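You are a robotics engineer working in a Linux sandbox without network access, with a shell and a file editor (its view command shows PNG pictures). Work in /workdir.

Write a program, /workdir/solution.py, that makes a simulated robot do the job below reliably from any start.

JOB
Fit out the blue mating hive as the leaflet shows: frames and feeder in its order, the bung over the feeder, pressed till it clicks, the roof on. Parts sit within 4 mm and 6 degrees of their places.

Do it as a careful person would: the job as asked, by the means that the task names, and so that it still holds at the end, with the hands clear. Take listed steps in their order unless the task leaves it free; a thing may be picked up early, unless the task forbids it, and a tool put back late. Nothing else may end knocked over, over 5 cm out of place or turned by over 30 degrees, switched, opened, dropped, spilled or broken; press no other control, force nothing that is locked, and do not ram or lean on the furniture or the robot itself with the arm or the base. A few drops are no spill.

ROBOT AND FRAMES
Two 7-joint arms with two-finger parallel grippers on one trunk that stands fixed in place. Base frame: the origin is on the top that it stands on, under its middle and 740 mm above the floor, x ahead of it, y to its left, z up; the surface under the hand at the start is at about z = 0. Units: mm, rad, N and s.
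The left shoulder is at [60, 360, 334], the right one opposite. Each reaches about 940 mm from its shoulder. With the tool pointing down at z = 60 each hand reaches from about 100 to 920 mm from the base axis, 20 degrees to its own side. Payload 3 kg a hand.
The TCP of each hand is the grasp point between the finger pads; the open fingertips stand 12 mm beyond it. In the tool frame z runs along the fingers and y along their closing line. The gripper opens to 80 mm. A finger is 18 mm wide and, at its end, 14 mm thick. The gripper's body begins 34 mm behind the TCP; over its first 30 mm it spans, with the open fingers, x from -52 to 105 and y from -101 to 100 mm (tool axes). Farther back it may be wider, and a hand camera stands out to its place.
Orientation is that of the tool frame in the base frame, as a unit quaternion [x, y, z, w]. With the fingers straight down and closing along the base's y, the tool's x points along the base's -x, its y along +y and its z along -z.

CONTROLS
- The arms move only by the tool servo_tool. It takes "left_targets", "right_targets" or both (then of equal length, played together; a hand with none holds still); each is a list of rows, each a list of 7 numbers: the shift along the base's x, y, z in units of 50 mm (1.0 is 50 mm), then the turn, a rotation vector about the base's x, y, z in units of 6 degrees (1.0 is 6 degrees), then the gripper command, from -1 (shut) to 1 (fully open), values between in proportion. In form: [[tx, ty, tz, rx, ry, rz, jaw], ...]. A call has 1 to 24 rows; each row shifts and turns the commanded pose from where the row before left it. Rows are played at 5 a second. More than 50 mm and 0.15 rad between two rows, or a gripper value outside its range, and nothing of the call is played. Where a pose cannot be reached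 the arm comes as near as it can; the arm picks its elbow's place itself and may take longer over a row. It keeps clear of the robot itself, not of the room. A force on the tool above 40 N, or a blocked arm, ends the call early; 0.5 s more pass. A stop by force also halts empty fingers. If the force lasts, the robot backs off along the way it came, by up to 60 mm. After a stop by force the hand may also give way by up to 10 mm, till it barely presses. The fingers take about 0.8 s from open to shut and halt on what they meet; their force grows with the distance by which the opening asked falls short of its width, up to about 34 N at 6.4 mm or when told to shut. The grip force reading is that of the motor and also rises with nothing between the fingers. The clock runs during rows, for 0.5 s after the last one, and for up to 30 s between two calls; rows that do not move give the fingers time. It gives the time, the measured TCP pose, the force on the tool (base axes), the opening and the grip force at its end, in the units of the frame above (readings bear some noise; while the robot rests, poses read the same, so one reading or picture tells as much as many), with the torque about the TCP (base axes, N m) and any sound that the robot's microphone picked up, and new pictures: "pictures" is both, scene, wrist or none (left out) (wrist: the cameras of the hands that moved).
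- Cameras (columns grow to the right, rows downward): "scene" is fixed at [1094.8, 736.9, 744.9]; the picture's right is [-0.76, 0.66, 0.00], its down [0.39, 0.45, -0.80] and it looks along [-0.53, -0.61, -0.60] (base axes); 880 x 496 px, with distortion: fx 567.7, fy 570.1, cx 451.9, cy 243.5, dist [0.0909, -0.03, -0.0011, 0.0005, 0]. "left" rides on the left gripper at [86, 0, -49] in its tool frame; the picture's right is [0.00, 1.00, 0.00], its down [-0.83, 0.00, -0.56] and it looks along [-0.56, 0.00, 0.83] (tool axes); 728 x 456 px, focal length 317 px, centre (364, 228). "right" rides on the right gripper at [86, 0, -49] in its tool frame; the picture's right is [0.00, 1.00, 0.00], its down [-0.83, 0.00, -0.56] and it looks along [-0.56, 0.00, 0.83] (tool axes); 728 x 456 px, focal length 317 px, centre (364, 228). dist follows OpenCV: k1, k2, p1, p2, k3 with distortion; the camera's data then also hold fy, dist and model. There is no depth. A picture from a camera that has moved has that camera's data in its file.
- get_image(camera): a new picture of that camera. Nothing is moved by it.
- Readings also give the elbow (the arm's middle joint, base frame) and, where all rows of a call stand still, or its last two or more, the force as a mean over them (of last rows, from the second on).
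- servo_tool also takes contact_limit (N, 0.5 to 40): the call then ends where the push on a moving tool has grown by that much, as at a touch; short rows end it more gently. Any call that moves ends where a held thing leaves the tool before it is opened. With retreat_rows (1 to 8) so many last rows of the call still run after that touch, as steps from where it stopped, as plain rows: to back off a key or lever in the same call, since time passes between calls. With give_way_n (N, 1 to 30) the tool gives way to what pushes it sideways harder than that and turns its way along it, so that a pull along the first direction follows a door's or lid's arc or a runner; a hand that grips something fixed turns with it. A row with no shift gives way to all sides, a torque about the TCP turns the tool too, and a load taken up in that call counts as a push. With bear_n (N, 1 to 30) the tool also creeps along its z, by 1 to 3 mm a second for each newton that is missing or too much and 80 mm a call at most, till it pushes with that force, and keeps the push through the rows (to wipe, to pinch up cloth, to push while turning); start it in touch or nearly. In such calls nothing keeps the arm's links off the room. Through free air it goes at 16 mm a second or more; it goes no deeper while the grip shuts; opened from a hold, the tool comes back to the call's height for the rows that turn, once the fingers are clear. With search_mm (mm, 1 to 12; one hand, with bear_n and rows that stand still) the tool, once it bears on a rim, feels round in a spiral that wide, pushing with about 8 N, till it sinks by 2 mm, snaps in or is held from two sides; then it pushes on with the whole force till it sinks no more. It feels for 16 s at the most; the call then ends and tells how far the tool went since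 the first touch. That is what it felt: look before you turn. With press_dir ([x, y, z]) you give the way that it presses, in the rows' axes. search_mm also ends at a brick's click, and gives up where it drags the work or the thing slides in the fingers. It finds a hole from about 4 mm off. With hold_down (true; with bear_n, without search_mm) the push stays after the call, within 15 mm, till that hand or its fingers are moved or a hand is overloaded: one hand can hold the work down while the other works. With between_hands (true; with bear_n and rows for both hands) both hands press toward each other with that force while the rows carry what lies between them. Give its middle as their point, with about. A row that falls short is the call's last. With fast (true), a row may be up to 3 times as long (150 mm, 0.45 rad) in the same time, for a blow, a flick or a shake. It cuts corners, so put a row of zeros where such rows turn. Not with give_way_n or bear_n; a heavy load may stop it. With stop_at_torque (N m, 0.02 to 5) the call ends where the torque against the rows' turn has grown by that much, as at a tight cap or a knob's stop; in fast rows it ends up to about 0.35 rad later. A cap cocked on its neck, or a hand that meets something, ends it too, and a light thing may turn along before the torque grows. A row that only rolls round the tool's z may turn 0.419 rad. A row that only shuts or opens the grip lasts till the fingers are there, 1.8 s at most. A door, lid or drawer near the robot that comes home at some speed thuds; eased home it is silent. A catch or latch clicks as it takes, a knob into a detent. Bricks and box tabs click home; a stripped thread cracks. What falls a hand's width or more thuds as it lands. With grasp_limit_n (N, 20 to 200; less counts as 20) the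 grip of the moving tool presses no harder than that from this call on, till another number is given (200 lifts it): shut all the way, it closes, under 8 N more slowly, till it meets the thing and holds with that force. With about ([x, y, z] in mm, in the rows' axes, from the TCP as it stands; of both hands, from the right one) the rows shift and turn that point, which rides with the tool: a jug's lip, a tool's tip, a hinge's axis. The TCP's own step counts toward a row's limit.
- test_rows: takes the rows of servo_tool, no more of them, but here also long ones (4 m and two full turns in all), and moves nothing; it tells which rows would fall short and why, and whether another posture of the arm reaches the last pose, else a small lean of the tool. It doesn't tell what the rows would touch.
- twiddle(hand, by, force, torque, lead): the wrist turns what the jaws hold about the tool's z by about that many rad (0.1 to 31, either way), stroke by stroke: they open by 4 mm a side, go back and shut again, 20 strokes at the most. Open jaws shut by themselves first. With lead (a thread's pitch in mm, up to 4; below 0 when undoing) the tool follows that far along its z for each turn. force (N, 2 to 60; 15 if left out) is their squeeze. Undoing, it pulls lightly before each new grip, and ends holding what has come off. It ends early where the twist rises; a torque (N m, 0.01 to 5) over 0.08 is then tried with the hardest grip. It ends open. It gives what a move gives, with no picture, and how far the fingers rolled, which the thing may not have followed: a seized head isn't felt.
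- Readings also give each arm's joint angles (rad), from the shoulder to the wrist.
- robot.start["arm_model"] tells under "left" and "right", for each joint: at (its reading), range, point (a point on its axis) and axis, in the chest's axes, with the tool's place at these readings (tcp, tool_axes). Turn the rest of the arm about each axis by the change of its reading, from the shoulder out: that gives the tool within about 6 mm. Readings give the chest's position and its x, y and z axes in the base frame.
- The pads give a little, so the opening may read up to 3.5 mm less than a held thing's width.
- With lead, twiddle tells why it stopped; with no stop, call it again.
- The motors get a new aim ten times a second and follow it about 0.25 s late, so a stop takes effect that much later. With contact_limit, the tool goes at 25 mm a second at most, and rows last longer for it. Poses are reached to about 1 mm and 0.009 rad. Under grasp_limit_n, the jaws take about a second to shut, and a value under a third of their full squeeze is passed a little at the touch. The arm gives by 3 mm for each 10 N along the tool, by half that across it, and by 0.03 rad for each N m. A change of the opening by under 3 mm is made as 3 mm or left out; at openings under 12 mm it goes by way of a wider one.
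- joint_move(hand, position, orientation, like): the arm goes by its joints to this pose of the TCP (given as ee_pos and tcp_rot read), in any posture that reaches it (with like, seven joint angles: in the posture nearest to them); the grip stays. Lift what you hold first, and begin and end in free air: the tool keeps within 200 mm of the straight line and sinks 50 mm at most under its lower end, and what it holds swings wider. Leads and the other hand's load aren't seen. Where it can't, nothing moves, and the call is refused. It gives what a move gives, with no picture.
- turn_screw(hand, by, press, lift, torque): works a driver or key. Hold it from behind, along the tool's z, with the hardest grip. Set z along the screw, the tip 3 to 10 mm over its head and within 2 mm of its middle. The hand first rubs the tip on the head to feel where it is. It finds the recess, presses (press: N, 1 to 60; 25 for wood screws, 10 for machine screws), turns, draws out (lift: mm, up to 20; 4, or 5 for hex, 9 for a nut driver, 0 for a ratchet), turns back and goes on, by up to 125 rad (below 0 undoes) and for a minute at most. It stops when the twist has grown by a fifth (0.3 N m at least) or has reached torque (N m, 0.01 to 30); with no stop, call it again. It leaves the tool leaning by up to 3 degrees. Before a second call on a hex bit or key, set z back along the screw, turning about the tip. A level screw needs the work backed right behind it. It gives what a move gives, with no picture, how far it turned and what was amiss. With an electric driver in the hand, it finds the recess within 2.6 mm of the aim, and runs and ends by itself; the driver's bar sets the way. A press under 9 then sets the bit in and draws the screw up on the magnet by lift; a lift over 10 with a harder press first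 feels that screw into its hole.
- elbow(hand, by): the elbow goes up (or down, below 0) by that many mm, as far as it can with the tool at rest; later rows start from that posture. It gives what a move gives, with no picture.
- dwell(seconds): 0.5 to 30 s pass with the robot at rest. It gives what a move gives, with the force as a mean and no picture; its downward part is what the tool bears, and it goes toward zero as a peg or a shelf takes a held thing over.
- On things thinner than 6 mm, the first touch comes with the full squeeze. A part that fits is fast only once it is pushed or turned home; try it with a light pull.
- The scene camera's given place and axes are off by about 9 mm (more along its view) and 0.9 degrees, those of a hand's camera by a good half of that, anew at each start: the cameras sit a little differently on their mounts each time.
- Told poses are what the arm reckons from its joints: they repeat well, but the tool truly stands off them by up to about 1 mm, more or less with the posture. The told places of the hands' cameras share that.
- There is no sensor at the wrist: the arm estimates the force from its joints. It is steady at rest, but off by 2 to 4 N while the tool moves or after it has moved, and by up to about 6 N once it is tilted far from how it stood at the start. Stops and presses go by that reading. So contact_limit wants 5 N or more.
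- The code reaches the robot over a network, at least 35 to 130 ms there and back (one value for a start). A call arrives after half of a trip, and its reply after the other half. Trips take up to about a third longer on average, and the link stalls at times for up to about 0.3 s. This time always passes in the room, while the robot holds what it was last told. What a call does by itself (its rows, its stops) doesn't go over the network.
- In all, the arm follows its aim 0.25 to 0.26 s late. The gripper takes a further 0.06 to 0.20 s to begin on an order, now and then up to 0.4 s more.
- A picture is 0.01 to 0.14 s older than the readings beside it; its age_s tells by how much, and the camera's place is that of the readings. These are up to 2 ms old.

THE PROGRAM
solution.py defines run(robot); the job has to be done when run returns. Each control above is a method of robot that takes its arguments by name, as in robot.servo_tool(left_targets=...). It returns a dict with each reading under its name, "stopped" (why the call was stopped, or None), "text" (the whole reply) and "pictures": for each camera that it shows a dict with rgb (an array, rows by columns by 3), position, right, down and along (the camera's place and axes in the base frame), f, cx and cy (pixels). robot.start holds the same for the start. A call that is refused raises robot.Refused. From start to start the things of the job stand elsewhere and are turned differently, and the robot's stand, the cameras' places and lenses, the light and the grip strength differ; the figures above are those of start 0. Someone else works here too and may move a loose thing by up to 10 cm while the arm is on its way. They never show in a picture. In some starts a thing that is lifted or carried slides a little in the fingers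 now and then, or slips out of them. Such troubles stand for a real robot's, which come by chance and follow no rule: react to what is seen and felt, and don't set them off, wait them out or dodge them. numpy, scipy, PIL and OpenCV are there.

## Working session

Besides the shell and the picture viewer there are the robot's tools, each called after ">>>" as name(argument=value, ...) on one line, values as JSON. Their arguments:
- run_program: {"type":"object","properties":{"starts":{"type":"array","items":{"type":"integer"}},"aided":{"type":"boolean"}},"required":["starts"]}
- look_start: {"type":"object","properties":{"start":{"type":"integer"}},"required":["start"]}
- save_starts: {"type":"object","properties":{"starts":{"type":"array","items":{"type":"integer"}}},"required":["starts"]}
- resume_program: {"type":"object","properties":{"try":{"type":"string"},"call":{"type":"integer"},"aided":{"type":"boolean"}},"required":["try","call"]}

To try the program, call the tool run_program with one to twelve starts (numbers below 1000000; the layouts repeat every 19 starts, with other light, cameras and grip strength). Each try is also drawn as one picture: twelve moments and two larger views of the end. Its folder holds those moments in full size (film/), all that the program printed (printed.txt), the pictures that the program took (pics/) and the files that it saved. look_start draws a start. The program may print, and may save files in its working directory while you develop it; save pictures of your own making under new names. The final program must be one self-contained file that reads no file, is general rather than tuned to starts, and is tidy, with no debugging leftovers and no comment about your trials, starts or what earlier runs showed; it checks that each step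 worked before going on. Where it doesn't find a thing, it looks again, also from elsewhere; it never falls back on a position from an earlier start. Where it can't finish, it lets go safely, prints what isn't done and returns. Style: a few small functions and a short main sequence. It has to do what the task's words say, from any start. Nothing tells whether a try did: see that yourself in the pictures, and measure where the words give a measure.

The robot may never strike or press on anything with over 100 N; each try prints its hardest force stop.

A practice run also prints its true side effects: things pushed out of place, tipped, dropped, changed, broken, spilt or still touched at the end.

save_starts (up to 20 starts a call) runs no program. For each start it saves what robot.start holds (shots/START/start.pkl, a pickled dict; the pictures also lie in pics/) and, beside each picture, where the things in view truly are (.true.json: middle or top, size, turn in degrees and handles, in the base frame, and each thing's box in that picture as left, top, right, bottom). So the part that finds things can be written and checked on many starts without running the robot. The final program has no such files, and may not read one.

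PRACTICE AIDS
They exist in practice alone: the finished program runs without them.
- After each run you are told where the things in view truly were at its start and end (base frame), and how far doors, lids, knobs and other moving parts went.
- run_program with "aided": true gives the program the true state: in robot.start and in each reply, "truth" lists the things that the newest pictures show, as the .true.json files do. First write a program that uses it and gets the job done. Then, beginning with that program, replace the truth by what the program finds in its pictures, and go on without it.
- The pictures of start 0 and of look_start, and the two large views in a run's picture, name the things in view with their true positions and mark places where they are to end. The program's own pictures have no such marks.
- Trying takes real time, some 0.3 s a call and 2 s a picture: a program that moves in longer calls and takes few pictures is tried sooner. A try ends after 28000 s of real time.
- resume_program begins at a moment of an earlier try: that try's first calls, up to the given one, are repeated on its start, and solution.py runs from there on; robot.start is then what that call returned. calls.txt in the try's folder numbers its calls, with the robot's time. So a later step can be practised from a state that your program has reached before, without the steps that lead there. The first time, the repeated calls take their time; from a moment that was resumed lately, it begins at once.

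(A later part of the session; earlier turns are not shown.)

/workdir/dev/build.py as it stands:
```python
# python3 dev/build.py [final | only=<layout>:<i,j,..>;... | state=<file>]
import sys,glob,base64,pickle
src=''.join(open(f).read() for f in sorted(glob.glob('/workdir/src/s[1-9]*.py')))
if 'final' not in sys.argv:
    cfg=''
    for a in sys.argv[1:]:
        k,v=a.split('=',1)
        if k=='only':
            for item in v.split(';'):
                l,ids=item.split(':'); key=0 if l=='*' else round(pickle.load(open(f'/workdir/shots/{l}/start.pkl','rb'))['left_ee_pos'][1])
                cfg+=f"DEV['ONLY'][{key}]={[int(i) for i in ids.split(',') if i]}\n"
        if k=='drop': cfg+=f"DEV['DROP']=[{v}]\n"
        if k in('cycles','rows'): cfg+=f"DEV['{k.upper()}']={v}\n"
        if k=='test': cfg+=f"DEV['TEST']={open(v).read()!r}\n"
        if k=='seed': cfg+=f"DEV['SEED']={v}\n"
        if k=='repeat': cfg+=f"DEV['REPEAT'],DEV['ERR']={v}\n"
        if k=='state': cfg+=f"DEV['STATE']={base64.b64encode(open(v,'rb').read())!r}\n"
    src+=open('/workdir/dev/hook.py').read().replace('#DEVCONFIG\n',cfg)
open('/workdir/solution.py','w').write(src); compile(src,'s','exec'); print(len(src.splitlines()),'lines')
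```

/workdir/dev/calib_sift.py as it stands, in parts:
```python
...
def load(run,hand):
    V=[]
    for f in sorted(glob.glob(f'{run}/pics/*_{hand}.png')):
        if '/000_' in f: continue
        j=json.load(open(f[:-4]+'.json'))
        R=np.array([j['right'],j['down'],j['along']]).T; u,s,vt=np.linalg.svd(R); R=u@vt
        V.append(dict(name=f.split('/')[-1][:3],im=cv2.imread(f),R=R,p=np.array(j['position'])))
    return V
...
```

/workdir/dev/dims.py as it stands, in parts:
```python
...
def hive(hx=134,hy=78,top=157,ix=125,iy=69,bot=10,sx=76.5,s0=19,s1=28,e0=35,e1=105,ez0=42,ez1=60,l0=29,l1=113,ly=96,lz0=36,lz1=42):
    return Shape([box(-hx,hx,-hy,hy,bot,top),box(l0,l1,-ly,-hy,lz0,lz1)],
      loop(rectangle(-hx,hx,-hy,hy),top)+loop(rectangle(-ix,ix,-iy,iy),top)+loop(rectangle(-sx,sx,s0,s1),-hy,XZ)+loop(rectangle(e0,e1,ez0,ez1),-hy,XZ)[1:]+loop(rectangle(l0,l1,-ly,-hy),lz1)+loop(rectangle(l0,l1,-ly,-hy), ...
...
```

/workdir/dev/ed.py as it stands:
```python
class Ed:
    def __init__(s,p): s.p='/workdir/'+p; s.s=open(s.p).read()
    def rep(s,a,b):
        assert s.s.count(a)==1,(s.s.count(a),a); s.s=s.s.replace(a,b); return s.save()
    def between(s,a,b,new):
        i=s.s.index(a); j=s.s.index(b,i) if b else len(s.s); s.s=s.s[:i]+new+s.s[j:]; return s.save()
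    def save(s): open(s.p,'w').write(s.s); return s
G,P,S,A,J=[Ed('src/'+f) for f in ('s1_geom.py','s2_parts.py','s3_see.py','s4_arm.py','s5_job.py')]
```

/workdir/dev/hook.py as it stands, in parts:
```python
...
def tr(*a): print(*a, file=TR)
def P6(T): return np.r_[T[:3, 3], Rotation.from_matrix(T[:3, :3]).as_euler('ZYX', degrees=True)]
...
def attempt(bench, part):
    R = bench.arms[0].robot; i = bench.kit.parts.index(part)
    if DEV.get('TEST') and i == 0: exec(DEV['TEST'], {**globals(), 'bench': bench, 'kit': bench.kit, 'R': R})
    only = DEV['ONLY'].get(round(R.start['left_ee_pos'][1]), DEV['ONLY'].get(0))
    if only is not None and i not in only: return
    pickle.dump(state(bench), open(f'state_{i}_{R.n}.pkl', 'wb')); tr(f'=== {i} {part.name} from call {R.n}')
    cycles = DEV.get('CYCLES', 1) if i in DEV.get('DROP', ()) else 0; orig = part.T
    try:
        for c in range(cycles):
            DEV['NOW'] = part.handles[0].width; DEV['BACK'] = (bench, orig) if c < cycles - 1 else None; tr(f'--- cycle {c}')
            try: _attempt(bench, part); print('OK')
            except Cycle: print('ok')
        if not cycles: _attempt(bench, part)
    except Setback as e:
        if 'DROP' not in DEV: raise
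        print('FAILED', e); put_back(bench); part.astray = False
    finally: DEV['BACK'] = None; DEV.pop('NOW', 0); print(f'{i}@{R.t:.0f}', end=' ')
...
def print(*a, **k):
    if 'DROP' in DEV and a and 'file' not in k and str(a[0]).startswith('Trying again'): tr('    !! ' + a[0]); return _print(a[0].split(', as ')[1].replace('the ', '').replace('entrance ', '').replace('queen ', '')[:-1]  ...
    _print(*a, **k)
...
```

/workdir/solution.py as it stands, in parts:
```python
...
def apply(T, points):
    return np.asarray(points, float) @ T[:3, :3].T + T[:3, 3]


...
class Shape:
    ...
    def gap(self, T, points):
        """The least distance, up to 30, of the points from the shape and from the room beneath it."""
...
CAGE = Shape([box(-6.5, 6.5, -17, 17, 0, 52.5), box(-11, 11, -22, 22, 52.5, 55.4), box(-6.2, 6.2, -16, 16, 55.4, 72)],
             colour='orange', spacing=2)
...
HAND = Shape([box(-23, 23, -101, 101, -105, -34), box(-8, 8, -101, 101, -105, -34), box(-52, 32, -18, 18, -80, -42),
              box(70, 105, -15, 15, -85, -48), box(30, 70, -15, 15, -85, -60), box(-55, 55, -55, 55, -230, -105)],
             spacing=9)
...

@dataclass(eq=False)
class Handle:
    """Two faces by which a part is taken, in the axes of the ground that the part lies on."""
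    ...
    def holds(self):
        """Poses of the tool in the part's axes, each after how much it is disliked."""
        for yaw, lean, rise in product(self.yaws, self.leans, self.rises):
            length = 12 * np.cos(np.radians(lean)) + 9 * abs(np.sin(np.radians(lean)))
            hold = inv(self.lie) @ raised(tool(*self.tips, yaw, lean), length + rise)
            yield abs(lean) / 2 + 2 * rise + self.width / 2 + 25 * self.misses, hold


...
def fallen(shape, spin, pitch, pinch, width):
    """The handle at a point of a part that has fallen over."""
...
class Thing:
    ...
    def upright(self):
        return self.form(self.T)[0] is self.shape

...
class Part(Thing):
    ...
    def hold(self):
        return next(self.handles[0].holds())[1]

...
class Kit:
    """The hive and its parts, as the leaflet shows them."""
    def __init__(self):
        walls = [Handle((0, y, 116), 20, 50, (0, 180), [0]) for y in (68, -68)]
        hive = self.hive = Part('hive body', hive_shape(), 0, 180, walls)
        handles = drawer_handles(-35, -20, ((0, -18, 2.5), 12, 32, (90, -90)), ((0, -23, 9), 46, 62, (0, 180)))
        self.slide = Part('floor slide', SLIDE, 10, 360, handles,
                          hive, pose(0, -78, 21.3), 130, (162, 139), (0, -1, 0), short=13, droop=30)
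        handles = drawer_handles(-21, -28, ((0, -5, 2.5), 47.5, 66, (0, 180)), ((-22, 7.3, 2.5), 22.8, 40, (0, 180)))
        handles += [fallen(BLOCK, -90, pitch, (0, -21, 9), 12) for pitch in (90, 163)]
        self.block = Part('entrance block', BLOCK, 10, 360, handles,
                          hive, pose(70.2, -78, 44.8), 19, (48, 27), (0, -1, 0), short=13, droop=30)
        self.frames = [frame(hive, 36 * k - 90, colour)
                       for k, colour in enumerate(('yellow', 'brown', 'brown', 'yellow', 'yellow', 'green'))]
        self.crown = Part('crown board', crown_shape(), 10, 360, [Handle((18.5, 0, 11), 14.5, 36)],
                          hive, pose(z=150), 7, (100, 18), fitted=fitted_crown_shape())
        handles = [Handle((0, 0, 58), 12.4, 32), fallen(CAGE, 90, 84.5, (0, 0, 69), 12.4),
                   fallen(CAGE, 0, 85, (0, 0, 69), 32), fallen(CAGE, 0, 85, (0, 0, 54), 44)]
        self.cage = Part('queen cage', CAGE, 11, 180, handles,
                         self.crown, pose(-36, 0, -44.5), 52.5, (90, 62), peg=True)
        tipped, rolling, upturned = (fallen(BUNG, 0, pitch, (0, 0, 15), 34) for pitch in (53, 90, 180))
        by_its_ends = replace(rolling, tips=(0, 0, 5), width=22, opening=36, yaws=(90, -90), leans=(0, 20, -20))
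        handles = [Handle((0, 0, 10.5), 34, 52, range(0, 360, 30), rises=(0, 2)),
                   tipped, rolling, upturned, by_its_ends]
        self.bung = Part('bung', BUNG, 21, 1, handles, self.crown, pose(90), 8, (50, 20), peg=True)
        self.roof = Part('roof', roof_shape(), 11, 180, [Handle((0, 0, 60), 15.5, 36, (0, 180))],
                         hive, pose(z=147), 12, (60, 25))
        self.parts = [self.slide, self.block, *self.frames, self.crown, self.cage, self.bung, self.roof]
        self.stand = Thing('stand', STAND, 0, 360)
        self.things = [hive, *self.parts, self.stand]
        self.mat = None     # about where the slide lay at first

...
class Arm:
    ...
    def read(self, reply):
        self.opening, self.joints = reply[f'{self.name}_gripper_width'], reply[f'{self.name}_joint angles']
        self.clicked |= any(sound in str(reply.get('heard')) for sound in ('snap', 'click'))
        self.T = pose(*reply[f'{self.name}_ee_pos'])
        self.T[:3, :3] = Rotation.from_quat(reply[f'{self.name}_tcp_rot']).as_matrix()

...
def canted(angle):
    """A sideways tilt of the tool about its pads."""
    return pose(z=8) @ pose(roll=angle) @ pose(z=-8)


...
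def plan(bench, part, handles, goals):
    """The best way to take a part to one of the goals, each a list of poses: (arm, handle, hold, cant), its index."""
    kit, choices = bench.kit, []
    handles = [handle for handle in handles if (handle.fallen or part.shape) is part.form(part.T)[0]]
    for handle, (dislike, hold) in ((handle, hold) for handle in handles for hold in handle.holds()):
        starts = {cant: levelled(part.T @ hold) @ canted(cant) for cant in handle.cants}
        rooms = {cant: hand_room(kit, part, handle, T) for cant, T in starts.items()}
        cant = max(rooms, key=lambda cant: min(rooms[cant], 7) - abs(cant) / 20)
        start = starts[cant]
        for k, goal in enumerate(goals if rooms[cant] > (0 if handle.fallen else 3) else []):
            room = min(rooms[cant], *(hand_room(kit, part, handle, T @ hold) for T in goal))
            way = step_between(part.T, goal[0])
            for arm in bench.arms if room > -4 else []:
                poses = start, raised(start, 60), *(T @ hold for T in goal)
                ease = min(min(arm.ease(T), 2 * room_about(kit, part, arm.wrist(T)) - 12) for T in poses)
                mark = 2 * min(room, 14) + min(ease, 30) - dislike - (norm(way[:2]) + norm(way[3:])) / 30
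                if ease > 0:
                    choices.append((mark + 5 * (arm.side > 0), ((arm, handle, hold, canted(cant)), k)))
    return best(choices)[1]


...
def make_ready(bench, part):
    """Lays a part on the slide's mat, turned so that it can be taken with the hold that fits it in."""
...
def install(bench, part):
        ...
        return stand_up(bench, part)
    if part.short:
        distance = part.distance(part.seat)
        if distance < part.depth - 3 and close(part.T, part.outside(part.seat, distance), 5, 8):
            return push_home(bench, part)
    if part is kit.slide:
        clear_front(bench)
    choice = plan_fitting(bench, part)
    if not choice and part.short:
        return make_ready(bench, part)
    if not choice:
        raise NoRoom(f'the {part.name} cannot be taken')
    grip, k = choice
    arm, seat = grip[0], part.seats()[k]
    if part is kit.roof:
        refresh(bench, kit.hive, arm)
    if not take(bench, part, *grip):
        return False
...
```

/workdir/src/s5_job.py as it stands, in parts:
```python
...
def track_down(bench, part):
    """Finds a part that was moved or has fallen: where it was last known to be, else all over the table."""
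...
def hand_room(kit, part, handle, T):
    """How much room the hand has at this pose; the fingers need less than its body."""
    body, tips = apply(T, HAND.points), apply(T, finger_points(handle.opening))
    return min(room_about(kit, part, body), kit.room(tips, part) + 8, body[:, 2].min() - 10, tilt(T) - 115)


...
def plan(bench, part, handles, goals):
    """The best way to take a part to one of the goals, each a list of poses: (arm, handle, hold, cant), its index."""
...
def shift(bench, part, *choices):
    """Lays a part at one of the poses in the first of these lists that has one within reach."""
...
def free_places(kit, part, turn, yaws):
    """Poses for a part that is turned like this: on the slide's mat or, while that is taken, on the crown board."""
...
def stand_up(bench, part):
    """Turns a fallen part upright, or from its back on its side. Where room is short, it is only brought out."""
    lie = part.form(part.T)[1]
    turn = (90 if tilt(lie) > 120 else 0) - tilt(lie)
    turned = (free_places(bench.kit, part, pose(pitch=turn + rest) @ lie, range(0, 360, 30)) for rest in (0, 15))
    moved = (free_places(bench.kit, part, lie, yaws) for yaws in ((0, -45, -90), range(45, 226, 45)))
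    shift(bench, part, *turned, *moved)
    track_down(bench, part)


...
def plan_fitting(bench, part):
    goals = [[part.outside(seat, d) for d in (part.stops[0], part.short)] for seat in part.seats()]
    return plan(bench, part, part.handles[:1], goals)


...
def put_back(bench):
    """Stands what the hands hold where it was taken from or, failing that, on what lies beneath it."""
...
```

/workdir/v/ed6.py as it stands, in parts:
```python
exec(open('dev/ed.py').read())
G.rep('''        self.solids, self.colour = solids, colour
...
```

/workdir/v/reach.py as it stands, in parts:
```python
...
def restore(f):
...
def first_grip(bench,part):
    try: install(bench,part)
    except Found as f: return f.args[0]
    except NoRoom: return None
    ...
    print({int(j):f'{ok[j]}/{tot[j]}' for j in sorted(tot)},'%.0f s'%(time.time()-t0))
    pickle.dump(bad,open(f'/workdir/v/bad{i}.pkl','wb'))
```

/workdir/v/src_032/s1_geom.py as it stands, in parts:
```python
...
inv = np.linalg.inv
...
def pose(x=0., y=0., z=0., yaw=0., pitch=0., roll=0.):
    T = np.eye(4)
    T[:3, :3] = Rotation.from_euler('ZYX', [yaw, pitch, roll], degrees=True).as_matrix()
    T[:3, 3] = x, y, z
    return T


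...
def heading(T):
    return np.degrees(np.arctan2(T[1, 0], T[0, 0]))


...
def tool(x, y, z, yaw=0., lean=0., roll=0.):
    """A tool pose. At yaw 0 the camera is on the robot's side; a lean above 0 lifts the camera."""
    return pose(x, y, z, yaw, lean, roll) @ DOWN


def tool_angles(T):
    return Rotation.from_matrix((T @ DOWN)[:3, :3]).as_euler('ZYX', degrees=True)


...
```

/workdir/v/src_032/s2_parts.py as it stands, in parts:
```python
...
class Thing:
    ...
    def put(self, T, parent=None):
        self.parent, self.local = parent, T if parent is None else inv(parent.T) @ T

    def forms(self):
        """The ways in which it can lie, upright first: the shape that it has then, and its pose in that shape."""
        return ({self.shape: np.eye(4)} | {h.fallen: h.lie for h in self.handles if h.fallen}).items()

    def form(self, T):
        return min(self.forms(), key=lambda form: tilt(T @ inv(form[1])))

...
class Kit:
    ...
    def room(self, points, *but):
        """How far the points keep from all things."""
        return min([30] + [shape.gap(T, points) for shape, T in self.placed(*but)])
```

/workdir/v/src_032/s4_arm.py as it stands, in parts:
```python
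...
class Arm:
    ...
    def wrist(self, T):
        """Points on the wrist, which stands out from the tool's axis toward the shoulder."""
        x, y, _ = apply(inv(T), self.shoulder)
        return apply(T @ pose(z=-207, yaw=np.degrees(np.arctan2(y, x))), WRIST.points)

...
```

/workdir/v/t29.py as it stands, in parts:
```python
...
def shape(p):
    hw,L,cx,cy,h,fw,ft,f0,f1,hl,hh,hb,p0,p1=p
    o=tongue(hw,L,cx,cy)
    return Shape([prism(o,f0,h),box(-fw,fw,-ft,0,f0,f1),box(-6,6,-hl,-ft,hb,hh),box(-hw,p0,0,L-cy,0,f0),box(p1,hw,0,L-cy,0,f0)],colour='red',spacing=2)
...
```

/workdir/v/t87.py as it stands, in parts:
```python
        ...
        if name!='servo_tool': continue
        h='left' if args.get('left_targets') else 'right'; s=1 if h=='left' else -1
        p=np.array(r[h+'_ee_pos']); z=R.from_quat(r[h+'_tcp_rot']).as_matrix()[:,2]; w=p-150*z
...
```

```bash
cd /workdir; export OMP_NUM_THREADS=1; cp solution.py v/solution_033.py; python3 - <<'E'
exec(open('dev/ed.py').read())
P.rep("""        handles = [Handle((0, 0, 58), 12.4, 32), fallen(CAGE, 90, 84.5, (0, 0, 69), 12.4),
                   fallen(CAGE, 0, 85, (0, 0, 69), 32), fallen(CAGE, 0, 85, (0, 0, 54), 44)]
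""","""        handles = [Handle((0, 0, 58), 12.4, 32), Handle((0, 0, 58), 12.4, 32, leans=ANY_LEAN),
                   Handle((0, 0, 58), 32, 48, (0, 180), ANY_LEAN), fallen(CAGE, 90, 84.5, (0, 0, 69), 12.4),
                   fallen(CAGE, 0, 85, (0, 0, 69), 32), fallen(CAGE, 0, 85, (0, 0, 54), 44),
                   fallen(CAGE, 90, 84.5, (0, 0, 14), 13), fallen(CAGE, 0, 85, (0, 0, 14), 34)]
""")
P.rep("""        handles = [Handle((0, 0, 10.5), 34, 52, range(0, 360, 30), rises=(0, 2)),
                   tipped, rolling, upturned, by_its_ends]
""","""        upright = Handle((0, 0, 10.5), 34, 52, range(0, 360, 30), rises=(0, 2))
        handles = [upright, replace(upright, leans=ANY_LEAN, rises=(2,)), tipped, rolling, by_its_ends,
                   replace(upturned, yaws=upright.yaws)]
""")
P.rep("""@dataclass(eq=False)
class Handle:""","""ANY_LEAN = (0, 15, -15, 28, -28, 45, -45, 60)


@dataclass(eq=False)
class Handle:""")
J.rep("""    if not choice and part.short:
        return make_ready(bench, part)""","""    if not choice and len(part.handles) > 1:
        return make_ready(bench, part)""")
J.rep("""        start = starts[cant]
        for k, goal in enumerate(goals if rooms[cant] > (0 if handle.fallen else 3) else []):
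""","""        start = starts[cant]
        free = rooms[cant] > (0 if handle.fallen else 3) and part.shape.gap(part.T, apply(start, HAND.points)) > 0
        for k, goal in enumerate(goals if free else []):
""")
E
cat > v/t114.py <<'E'
import sys; args=sys.argv[1:]
exec(open('/workdir/v/reach.py').read().split("if __name__")[0])
kit=Kit()
for part in [kit.hive,kit.slide,kit.block,kit.frames[0],kit.frames[-1],kit.crown,kit.cage,kit.bung,kit.roof]:
    for k,h in enumerate(part.handles):
        T=h.lie; g=[round(float(part.shape.gap(T,apply(T@hold@canted(c),HAND.points)))) for d,hold in h.holds() for c in h.cants]
        print(part.name,k,h.tips and np.round(h.tips,1),h.width,g[:24] if min(g)<4 else f'min {min(g)}')
E
python3 v/t114.py
```

```text
hive body 0 [  0  68 116] 20 min 5
hive body 1 [  0 -68 116] 20 min 5
floor slide 0 [  0.  -35.    2.5] 12 min 22
floor slide 1 [  0.  -35.    2.5] 12 [27, 22, 22, 15, 22, 27, 22, 22, 22, 3]
floor slide 2 [  0.  -18.    2.5] 12 [27, 22, 22, 22, 15, 27, 22, 22, 15, 3]
floor slide 3 [  0 -23   9] 46 min 23
entrance block 0 [  0.  -21.    2.5] 12 min 26
entrance block 1 [  0.  -21.    2.5] 12 min 17
entrance block 2 [ 0.  -5.   2.5] 47.5 min 17
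entrance block 3 [-22.    7.3   2.5] 22.8 min 10
entrance block 4 [-1.  0. 28.] 12 min 17
entrance block 5 [15.2  0.   5.7] 12 [22, 27, 20, 22, 21, 27, 21, 30, 23, 29, 13, 20, 0, 7, 11, 17, 19, 24, 21, 30, 23, 25, 19, 23]
yellow frame 0 [  0.    0.  -13.5] 18 min 12
feeder 0 [  0   0 -10] 18 min 15
crown board 0 [18.5  0.  11. ] 14.5 min 17
queen cage 0 [ 0  0 58] 12.4 min 20
queen cage 1 [ 0  0 58] 12.4 min 17
queen cage 2 [ 0  0 58] 32 min 23
queen cage 3 [32.9  0.  11.5] 12.4 [20, 26, 20, 21, 18, 25, 13, 20, 8, 13, -2, 4, -2, -2, -2, -2, -2, 4, 13, 20, 20, 23, 18, 22]
queen cage 4 [32.9  0.   2.5] 32 [25, 26, 25, 30, 25, 26, 25, 30, 15, 19, 10, 14, -6, -6, -3, -2, 9, 14, 25, 30, 23, 28, 27, 29]
queen cage 5 [17.9  0.   2.5] 44 [17, 17, 14, 18, 21, 22, 25, 28, 22, 26, 11, 15, -2, 1, 4, 8, 11, 14, 25, 28, 20, 21, 16, 19]
queen cage 6 [-21.9   0.    6.3] 13 [-2, -2, -1, -1, -1, -1, 12, 17, 14, 19, 14, 14, 10, 17, 15, 14, 12, 19, 12, 17, 0, 3, -2, -2]
queen cage 7 [-21.9   0.    2.5] 34 [0, 0, 1, 2, 6, 8, 28, 30, 25, 28, 24, 24, 18, 18, 22, 25, 22, 24, 28, 30, 15, 18, 3, 6]
bung 0 [ 0.   0.  10.5] 34 min 25
bung 1 [ 0.   0.  10.5] 34 min 17
bung 2 [1.8 0.  5.8] 34 [24, 28, 27, 30, 22, 29, 15, 21, 8, 15, -3, 4, -16, -9, -5, 2, 4, 11, 15, 21, 21, 26, 26, 30]
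bung 3 [4. 0. 5.] 34 min 13
bung 4 [0 0 5] 22 min 13
bung 5 [0.  0.  2.5] 34 [10, 13, 20, 22, 19, 22, 26, 29, 22, 25, 21, 22, -12, -9, 15, 18, 19, 22, 26, 29, 22, 25, 21, 22]
roof 0 [ 0  0 60] 15.5 min 9
```

```bash
cd /workdir; export OMP_NUM_THREADS=1; python3 - <<'E'
exec(open('dev/ed.py').read())
J.rep("part.shape.gap(part.T, apply(start, HAND.points)) > 0","part.shape.gap(part.T, apply(start, HAND.points)) > 2")
E
cat > v/t115.py <<'E'
import sys; args=sys.argv[1:]
exec(open('/workdir/v/reach.py').read().split("if __name__")[0])
i=int(args[0]); bad=pickle.load(open(f'v/bad{i}.pkl','rb'))[::int(args[1])]; res={}; B={}; t0=time.time(); worst=0
for f,j,T in bad:
    bench=B.setdefault(f,None) or restore(f); B[f]=bench; part=bench.kit.parts[i]; part.put(T); t=time.time()
    g=first_grip(bench,part); worst=max(worst,time.time()-t)
    res.setdefault(int(j),Counter())[g and (part.handles.index(g[1]),int(round(tool_angles(T@g[2])[1])))]+=1
for j in sorted(res): print(i,j,dict(res[j]))
print(time.time()-t0,worst)
E
(timeout 560 python3 v/t115.py 9 1 & timeout 560 python3 v/t115.py 10 8; wait)
```

```text
(no output)
```

```bash
cd /workdir; export OMP_NUM_THREADS=1; python3 - <<'E'
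exec(open('dev/ed.py').read())
J.rep("""    if not choice and len(part.handles) > 1:
        return make_ready(bench, part)""","""    if not choice and part.short:
        return make_ready(bench, part)
    if not choice and part.peg:
        return stand_up(bench, part)""")
J.rep('''"""Turns a fallen part upright, or from its back on its side. Where room is short, it is only brought out."""''',
 '''"""Stands a part on a free place, or turns it from its back on its side. Where room is short, it stays as it lies."""''')
E
(timeout 570 python3 v/t115.py 9 2 & timeout 570 python3 v/t115.py 10 5; wait)
```

```text
10 0 {None: 5, (1, -28): 2, (1, 45): 1}
10 1 {None: 10}
10 2 {None: 7}
10 3 {(5, -28): 2, None: 6, (5, 0): 1}
100.80178833007812 8.630213737487793
9 0 {(2, -45): 4, (1, -45): 1, (2, 0): 3, (1, 45): 6, (2, -15): 3, (1, -28): 2, (2, 60): 1, (2, -28): 1, (2, 28): 1, (2, 45): 1}
9 1 {(6, 0): 3, None: 8, (6, -28): 4, (6, 35): 2}
9 2 {None: 10, (7, -28): 2, (7, 35): 1}
107.7965989112854 4.827883720397949
```

```bash
cd /workdir; export OMP_NUM_THREADS=1; cat > v/test_tight.py <<'E'
cage=kit.cage
for x,y,yaw in ((-130,-111,147),(-90,-106,90),(-110,-112,20),(-162,-75,80),(-150,-105,50)):
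    goal=kit.hive.T@pose(x,y,1,yaw); tr(f'--- tight {x} {y} {yaw}')
    try:
        shift(bench,cage,[goal]); track_down(bench,cage); print('placed',P6(inv(kit.hive.T)@cage.T),'direct',bool(plan_fitting(bench,cage)))
        if (x,y)!=(-150,-105):
            stand_up(bench,cage); print('  out',P6(cage.T),'ready',bool(plan_fitting(bench,cage)))
    except Setback as e:
        print('setback',e); put_back(bench); track_down(bench,cage)
E
python3 dev/build.py state=runs/031_start207/state_9_218.pkl test=v/test_tight.py 'only=*:9,10,11'
```

```text
1577 lines
```

>>> resume_program(try="031_start207", call=218)

```text
start 207: the program ran to its end; ended at 1104 s after 234 calls; force stops 1, the hardest at 46 N; side effects: none; picture: runs/034_start207/film.png
truly, at the start (base frame, mm): hive body middle [393.0, -21.0, 79.0], turned 93.0 degrees; floor slide middle [614.0, -56.0, 21.0], turned 2.0 degrees; entrance block middle [614.0, 88.0, 20.0], turned 92.0 degrees; yellow wax frame middle [399.0, 355.0, 69.0], turned 84.0 degrees; brown comb frame middle [391.0, 276.0, 69.0], turned 84.0 degrees; brown comb frame middle [407.0, 435.0, 69.0], turned 84.0 degrees; yellow wax frame middle [411.0, 475.0, 69.0], turned 84.0 degrees; yellow wax frame middle [395.0, 316.0, 69.0], turned 84.0 degrees; frame feeder middle [403.0, 395.0, 69.0], turned 84.0 degrees; crown board middle [603.0, 400.0, 24.0], turned 78.0 degrees; queen cage middle [641.0, -244.0, 46.0], turned -159.0 degrees; hive roof middle [521.0, -411.0, 49.0], turned -179.0 degrees; cork bung middle [477.0, -261.0, 32.0], turned 91.0 degrees; right hive board middle [490.0, 366.0, 54.0], turned 84.0 degrees; front hive board middle [612.0, -10.0, 5.0], turned 92.0 degrees; stone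 dish middle [420.0, 750.0, 146.0], turned 166.0 degrees
truly, at the end (base frame, mm): hive body middle [391.0, -20.0, 79.0], turned 94.0 degrees; floor slide middle [418.0, -18.0, 31.0], turned 94.0 degrees; entrance block middle [461.0, 54.0, 54.0], turned 94.0 degrees; yellow wax frame middle [379.0, 33.0, 103.0], turned 94.0 degrees; frame feeder middle [376.0, 69.0, 103.0], turned 94.0 degrees; crown board middle [382.0, -21.0, 164.0], turned 94.0 degrees; queen cage middle [384.0, -58.0, 142.0], turned -86.0 degrees; hive roof middle [383.0, -20.0, 184.0], turned -86.0 degrees; cork bung middle [376.0, 68.0, 162.0], turned 63.0 degrees; stone dish middle [420.0, 750.0, 146.0], turned 166.0 degrees; new carrot seed tin middle [230.0, 730.0, 141.0], turned 106.0 degrees; new spinach seed tin middle [230.0, 782.0, 141.0], turned 88.0 degrees
placed [-128.1 -110.2    0.0  147.3    0.3    0.0] direct False
  out [614.1 -55.7   7.9  59.9   0.0  -0.1] ready True
placed [ -88.9 -106.1    3.8  -90.2    0.5    0.4] direct False
  out [614.4 -11.3   8.9  29.7   0.4  -0.0] ready True
placed [-107.0 -114.3   -1.2   20.3   -0.9   -0.5] direct False
  out [614.2 -10.4   9.4 120.4  -0.2   0.0] ready True
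setback the left arm was held up
placed [-149.0 -104.5    1.3   50.7   -1.0   -0.1] direct False
9@1023 10@1059 11@1097
```

```bash
cd /workdir; grep -n -A32 "tight -162" runs/034_start207/trace.txt | cut -c1-260; grep -n "stopped" runs/034_start207/trace.txt | grep -v "contact\|touch" | cut -c1-330 | head
```

```text
130:--- tight -162 -75 80
131-#115 t807 shift>take>send>park>travel r11 {'fast': True} [ 580.2 -360.1  450.3   44.9   -0.1   -0.1] F [-0.2 -0.2 -0.7] w 79.7 
132-#116 t809 shift>take>send>park>travel r10 {'fast': True} [ 475.2 -600.3  449.4   15.3   -0.0    0.2] F [ 0.0 -0.3 -1.4] w 79.7 
133-#117 t812 shift>take>send>travel l10 {'fast': True} [610.2 359.7 450.2 -44.8   0.1  -0.0] F [-1.0 -1.1 -0.9] w 47.8 
134-#118 t815 shift>take>send>untwist l0 {'hand': 'left', 'position': [610.2, 359.7, 450.2], 'like': [0, 0, 0, 2.2, 0, 1, 0], 'orientation': [0.3812024722834536, 0.9244910351441238, 0.0, -0.001000531423316151]} [610.6 359.9 450.6 -45.0   0.0  -0.3] F [-0.4 -1.
135-#119 t818 shift>take>send>travel l14 {'fast': True} [613.3 -10.6 141.4 -59.2  28.3   0.4] F [ 1.0 -0.9 -1.1] w 47.8 
136-#120 shift>take>confirm PIC left
137-    put confirm queen cage [614.1 -11.5  10.9 120.1   0.2   0.0] mark 0.93
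138-#121 t820 shift>take><genexpr>>reach_down>move l2  [614.0 -11.7 118.9 -59.9  27.7   0.1] F [ 2.0 -1.5 -0.3] w 47.8 
139-#122 t822 shift>take><genexpr>>reach_down>feel l8 {'contact_limit': 9} [614.2 -10.6  83.9 -59.9  27.7   0.1] F [-0.8 -1.9  0.3] w 47.8 
140-#123 t823 shift>take>fingers l1  [614.2 -10.6  83.9 -59.9  27.7   0.1] F [-0.9 -1.8  0.2] w 33.3 
141-#124 t824 shift>take l3  [614.2 -10.8 107.5 -59.9  27.7   0.1] F [ 1.1 -3.1 -1.4] w 33.3 
142-#125 t829 shift>set_down>travel l19  [ 470.6 -179.3  168.0   -5.5   28.3    0.7] F [ 0.5 -2.9 -0.6] w 33.3 {'stopped': 'stopped in row 18 (left hand): the force on the tool passed its limit at 46 N (the readings are from after the stop); the commanded pose
143-#126 t833 put_back>set_down>travel l16  [613.8 -10.3 108.6 -59.7  27.6   0.2] F [ 1.4 -2.0 -1.4] w 33.3 
144-#127 t835 put_back>set_down>feel l11 {'contact_limit': 7} [614.1 -11.3  84.2 -59.7  27.6   0.2] F [ 0.7 -1.8 -0.5] w 33.3 
145-#128 t836 put_back>set_down>let_go>release>fingers l1  [614.1 -11.3  84.1 -60.2  27.5  -0.6] F [ 0.9 -1.8  0.7] w 48.2 
146-#129 t838 put_back>set_down>let_go>move l4  [616.5 -15.8 153.0 -60.2  27.5  -0.6] F [ 0.4 -3.7 -0.2] w 48.2 
147-#130 t841 track_down>look_down>send>travel l11 {'fast': True} [562.8 -14.6 285.9   0.1  15.1   0.3] F [ 0.1 -1.1 -1.1] w 80.0 
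148-#131 track_down>look_down PIC left
149-#132 t850 track_down>look_again>look_down>send>park>travel l12 {'fast': True} [579.7 359.9 449.1 -44.8  -0.0  -0.1] F [-0.4 -2.0 -0.7] w 80.0 
150-#133 t852 track_down>look_again>look_down>send>park>travel l10 {'fast': True} [475.5 599.0 450.1 -15.2   0.3   0.2] F [ 0.7  0.1 -0.4] w 80.0 
151-#134 t855 track_down>look_again>look_down>send>travel r10 {'fast': True} [ 610.4 -359.5  449.9   44.9    0.1    0.0] F [-0.9  0.1 -0.7] w 79.7 
152-#135 t856 track_down>look_again>look_down>send>untwist r0 {'hand': 'right', 'position': [610.4, -359.5, 449.9], 'like': [0, 0, 0, 2.2, 0, 1, 0], 'orientation': [-0.3820571218098851, 0.9241381689851671, 0.0, -0.0010001495335337305]} [ 610.4 -359.4  450.1   
153-#136 t859 track_down>look_again>look_down>send>travel r11 {'fast': True} [ 643.7 -119.9  277.3    0.3   29.8    0.1] F [ 1.1 -0.2 -0.9] w 79.7 
154-#137 track_down>look_again>look_down PIC right
155-    put track_down queen cage [614.4 -11.1   8.0 120.3   0.0   0.3] mark 0.93
156---- tight -150 -105 50
157-#138 t881 shift>take>send>travel r11 {'fast': True} [615.5 -10.9 140.6 -60.2  45.2  -0.2] F [-0.1 -0.6  0.4] w 47.7 
158-#139 shift>take>confirm PIC right
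159-    put confirm queen cage [614.1 -12.5  10.9 119.2   0.3  -0.0] mark 0.87
160-#140 t882 shift>take><genexpr>>reach_down>move r2  [613.6 -12.3 118.7 -61.1  44.8   0.0] F [-0.1  1.3 -0.5] w 47.7 
161-#141 t884 shift>take><genexpr>>reach_down>feel r7 {'contact_limit': 9} [613.8 -11.8  84.0 -60.4  44.7  -0.1] F [0.7 1.4 0.0] w 47.7 
162-#142 t885 shift>take>fingers r1  [613.8 -11.8  84.0 -60.5  44.8   0.0] F [0.8 1.3 0.0] w 33.3 
142:#125 t829 shift>set_down>travel l19  [ 470.6 -179.3  168.0   -5.5   28.3    0.7] F [ 0.5 -2.9 -0.6] w 33.3 {'stopped': 'stopped in row 18 (left hand): the force on the tool passed its limit at 46 N (the readings are from after the stop); the commanded pose is now the measured one'}
```

View /workdir/runs/034_start207/film.png

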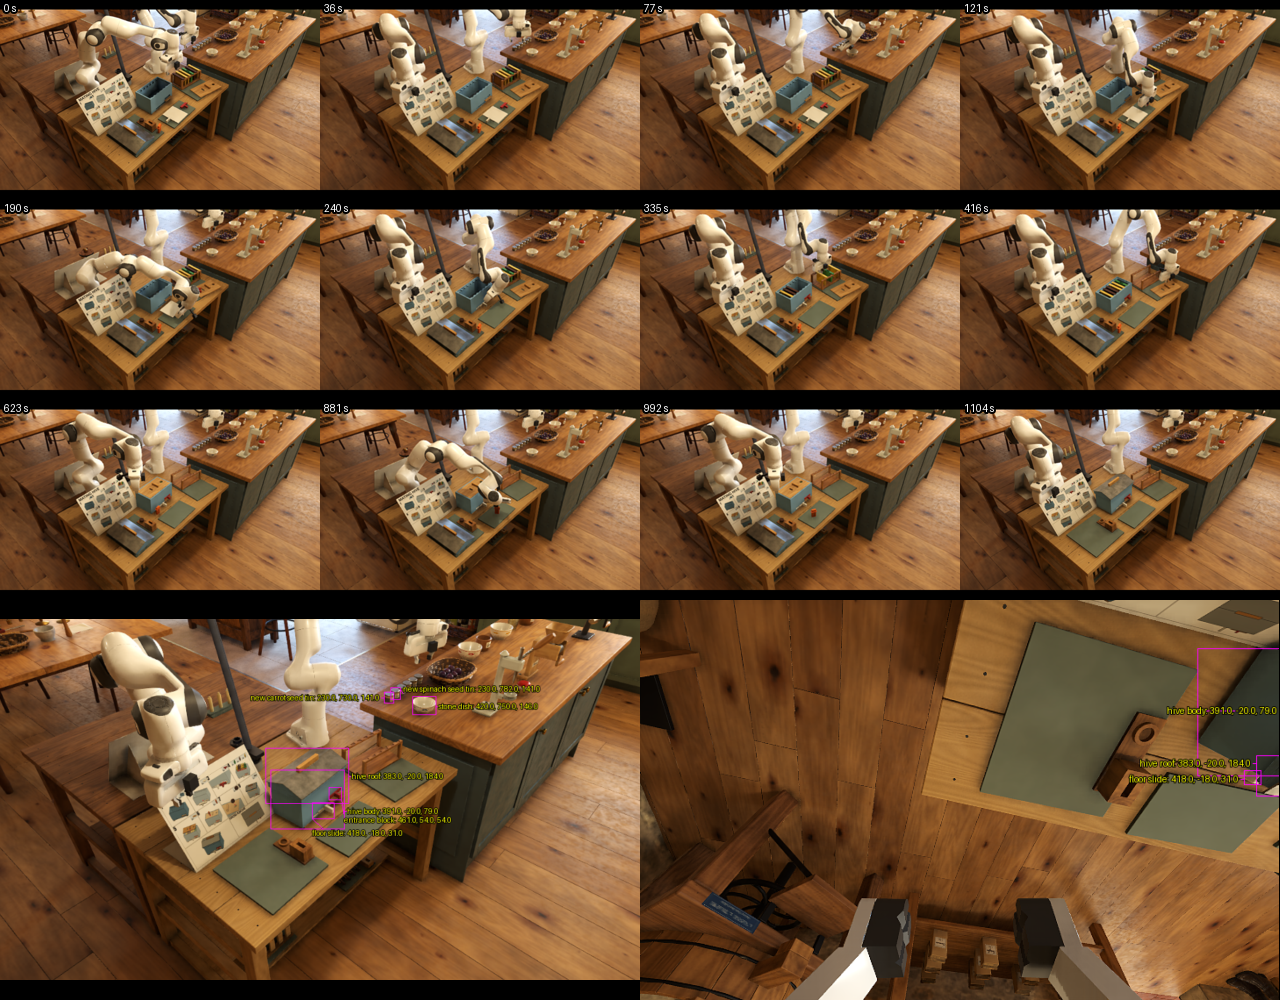

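```bash
cd /workdir; export OMP_NUM_THREADS=1; cat > v/t116.py <<'E'
import sys; args=sys.argv[1:]
exec(open('/workdir/v/reach.py').read().split("if __name__")[0])
bench=restore('runs/031_start207/state_9_218.pkl'); kit=bench.kit; cage=kit.cage; arm=bench.arms[0]
print(kit.hive.T[:3,3],heading(kit.hive.T))
for z in (168,140,125,110,99,74):
    T=tool(471,-179.3,z,-5.5,28.3,0)
    P=apply(T,HAND.points); print(z,'hand',round(kit.room(P,cage),1),'wrist',round(kit.room(arm.wrist(T),cage),1),{t.name:round(t.shape.gap(t.T,P),1) for t in kit.things if t.shape.gap(t.T,P)<25 and t is not cage})
T=tool(471,-179.3,99,-5.5,28.3,0); P=apply(T,HAND.points); g=np.array([kit.room(p[None],cage) for p in P]); print(HAND.points[np.argsort(g)[:6]],np.sort(g)[:6])
cage.put(kit.hive.T@pose(-162,-75,1,80)); g=first_grip(bench,cage); print(g[0].name,cage.handles.index(g[1]),tool_angles(cage.T@g[2]),hand_room(kit,cage,g[1],cage.T@g[2]))
rows=[]
f=open('runs/034_start207/log.pkl','rb'); L=[]
try:
    while True: L.append(pickle.load(f))
except EOFError: pass
n,a,r=L[125]; T=L[124][2]['left_ee_pos']; print(np.round(np.cumsum(np.array(a['left_targets'])[:,:3]*50,0)+T)[-9:]); print(r['text'][:900])
E
python3 v/t116.py
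```

```text
[383.17 -20.78   0.26] 93.7078735001823
168 hand 30 wrist 30 {}
140 hand 16.7 wrist 30 {'hive body': np.float64(16.7), 'crown board': np.float64(21.1)}
125 hand 8.8 wrist 30 {'hive body': np.float64(8.8), 'yellow frame': np.float64(15.8), 'brown frame': np.float64(19.9), 'crown board': np.float64(9.6)}
110 hand 0.1 wrist 30 {'hive body': np.float64(0.1), 'yellow frame': np.float64(14.4), 'brown frame': np.float64(19.9), 'crown board': np.float64(9.6)}
99 hand 0.1 wrist 30 {'hive body': np.float64(0.1), 'yellow frame': np.float64(14.4), 'brown frame': np.float64(20.0), 'crown board': np.float64(9.6)}
74 hand 0.2 wrist 30 {'hive body': np.float64(0.2), 'yellow frame': np.float64(14.4), 'brown frame': np.float64(20.0), 'crown board': np.float64(9.7)}
[[ 23.    32.14 -34.  ]
 [ 23.    41.32 -34.  ]
 [ 23.    50.5  -34.  ]
 [ 23.    59.68 -34.  ]
 [ 23.    68.86 -34.  ]
 [ 23.    22.95 -34.  ]] [0.14 1.61 3.08 4.55 6.02 6.54]Traceback (most recent call last):
  File "/workdir/v/t116.py", line 9, in <module>
    cage.put(kit.hive.T@pose(-162,-75,1,80)); g=first_grip(bench,cage); print(g[0].name,cage.handles.index(g[1]),tool_angles(cage.T@g[2]),hand_room(kit,cage,g[1],cage.T@g[2]))
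                                                                              ~^^^
TypeError: 'NoneType' object is not subscriptable
```

```bash
cd /workdir; export OMP_NUM_THREADS=1; cat > v/test_body.py <<'E'
cage,bung=kit.cage,kit.bung
def favour(part,ks):
    for k,h in enumerate(part.handles): h.misses=0 if k in ks else 6
_take=take
import builtins
def show(part,what): print(what,P6(part.T),'form',list(dict(part.forms())).index(part.form(part.T)[0]))
for k,src in ((6,1),(7,2),(6,1),(7,2)):
    try:
        lie=cage.handles[k].lie; tr(f'--- body {k}'); favour(cage,[src])
        shift(bench,cage,free_places(kit,cage,lie,range(0,360,30))); track_down(bench,cage); show(cage,'laid')
        for n in range(4):
            if cage.upright(): break
            favour(cage,[6,7] if n<1 else [3,4,5])
            if n<1:
                f=cage.form(cage.T)[1]; goals=free_places(kit,cage,f,[heading(cage.T@inv(f))+40]); g=plan(bench,cage,cage.handles,[[T] for T in goals])[0]
                print('   handle',cage.handles.index(g[1]),tool_angles(cage.T@g[2])); shift(bench,cage,goals); track_down(bench,cage)
            else: stand_up(bench,cage)
            show(cage,'  then')
    except Setback as e:
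        print('setback',e); put_back(bench); track_down(bench,cage)
favour(cage,range(8))
E
python3 dev/build.py state=runs/031_start207/state_9_218.pkl test=v/test_body.py 'only=*:9,10,11'
```

```text
1577 lines
```

>>> resume_program(try="031_start207", call=218)

```text
start 207: the program ran to its end; ended at 1296 s after 270 calls; force stops 0; side effects: none; picture: runs/035_start207/film.png
truly, at the start (base frame, mm): hive body middle [393.0, -21.0, 79.0], turned 93.0 degrees; floor slide middle [614.0, -56.0, 21.0], turned 2.0 degrees; entrance block middle [614.0, 88.0, 20.0], turned 92.0 degrees; yellow wax frame middle [399.0, 355.0, 69.0], turned 84.0 degrees; brown comb frame middle [391.0, 276.0, 69.0], turned 84.0 degrees; brown comb frame middle [407.0, 435.0, 69.0], turned 84.0 degrees; yellow wax frame middle [411.0, 475.0, 69.0], turned 84.0 degrees; yellow wax frame middle [395.0, 316.0, 69.0], turned 84.0 degrees; frame feeder middle [403.0, 395.0, 69.0], turned 84.0 degrees; crown board middle [603.0, 400.0, 24.0], turned 78.0 degrees; queen cage middle [641.0, -244.0, 46.0], turned -159.0 degrees; hive roof middle [521.0, -411.0, 49.0], turned -179.0 degrees; cork bung middle [477.0, -261.0, 32.0], turned 91.0 degrees; right hive board middle [490.0, 366.0, 54.0], turned 84.0 degrees; front hive board middle [612.0, -10.0, 5.0], turned 92.0 degrees; stone dish middle [420.0, 750.0, 146.0], turned 166.0 degrees
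truly, at the end (base frame, mm): hive body middle [392.0, -20.0, 79.0], turned 94.0 degrees; floor slide middle [418.0, -18.0, 31.0], turned 94.0 degrees; entrance block middle [461.0, 54.0, 54.0], turned 94.0 degrees; frame feeder middle [377.0, 69.0, 103.0], turned 94.0 degrees; crown board middle [382.0, -21.0, 164.0], turned 94.0 degrees; queen cage middle [384.0, -57.0, 142.0], turned -86.0 degrees; hive roof middle [383.0, -20.0, 184.0], turned -86.0 degrees; cork bung middle [376.0, 69.0, 162.0], turned 61.0 degrees; stone dish middle [420.0, 750.0, 146.0], turned 166.0 degrees; new carrot seed tin middle [230.0, 730.0, 141.0], turned 106.0 degrees; new spinach seed tin middle [230.0, 782.0, 141.0], turned 88.0 degrees
laid [598.7   4.1  25.2 151.1  -0.8  84.7] form 1
   handle 6 [-118.9   -0.2   -0.8]
  then [ 621.7   -0.6   25.0 -168.8   -0.7   84.6] form 1
  then [619.3  35.6  10.4 121.2  -0.0  -0.4] form 0
laid [584.9 -36.1  15.5  44.4  75.2  72.7] form 2
   handle 7 [152.4  -0.5 -14.1]
  then [578.2 -18.8  15.6  11.8  84.5  -0.0] form 2
setback the fingers missed the queen cage
setback the queen cage cannot be taken
laid [582.9 -29.2  15.3  29.9  85.1  -0.1] form 2
   handle 7 [-150.0   -0.1    0.0]
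  then [602.3 -44.2  17.6  68.9  84.8  -1.5] form 2
  then [614.3  33.3  11.2  29.7  -0.0  -0.3] form 0
9@1216 10@1252 11@1290
```

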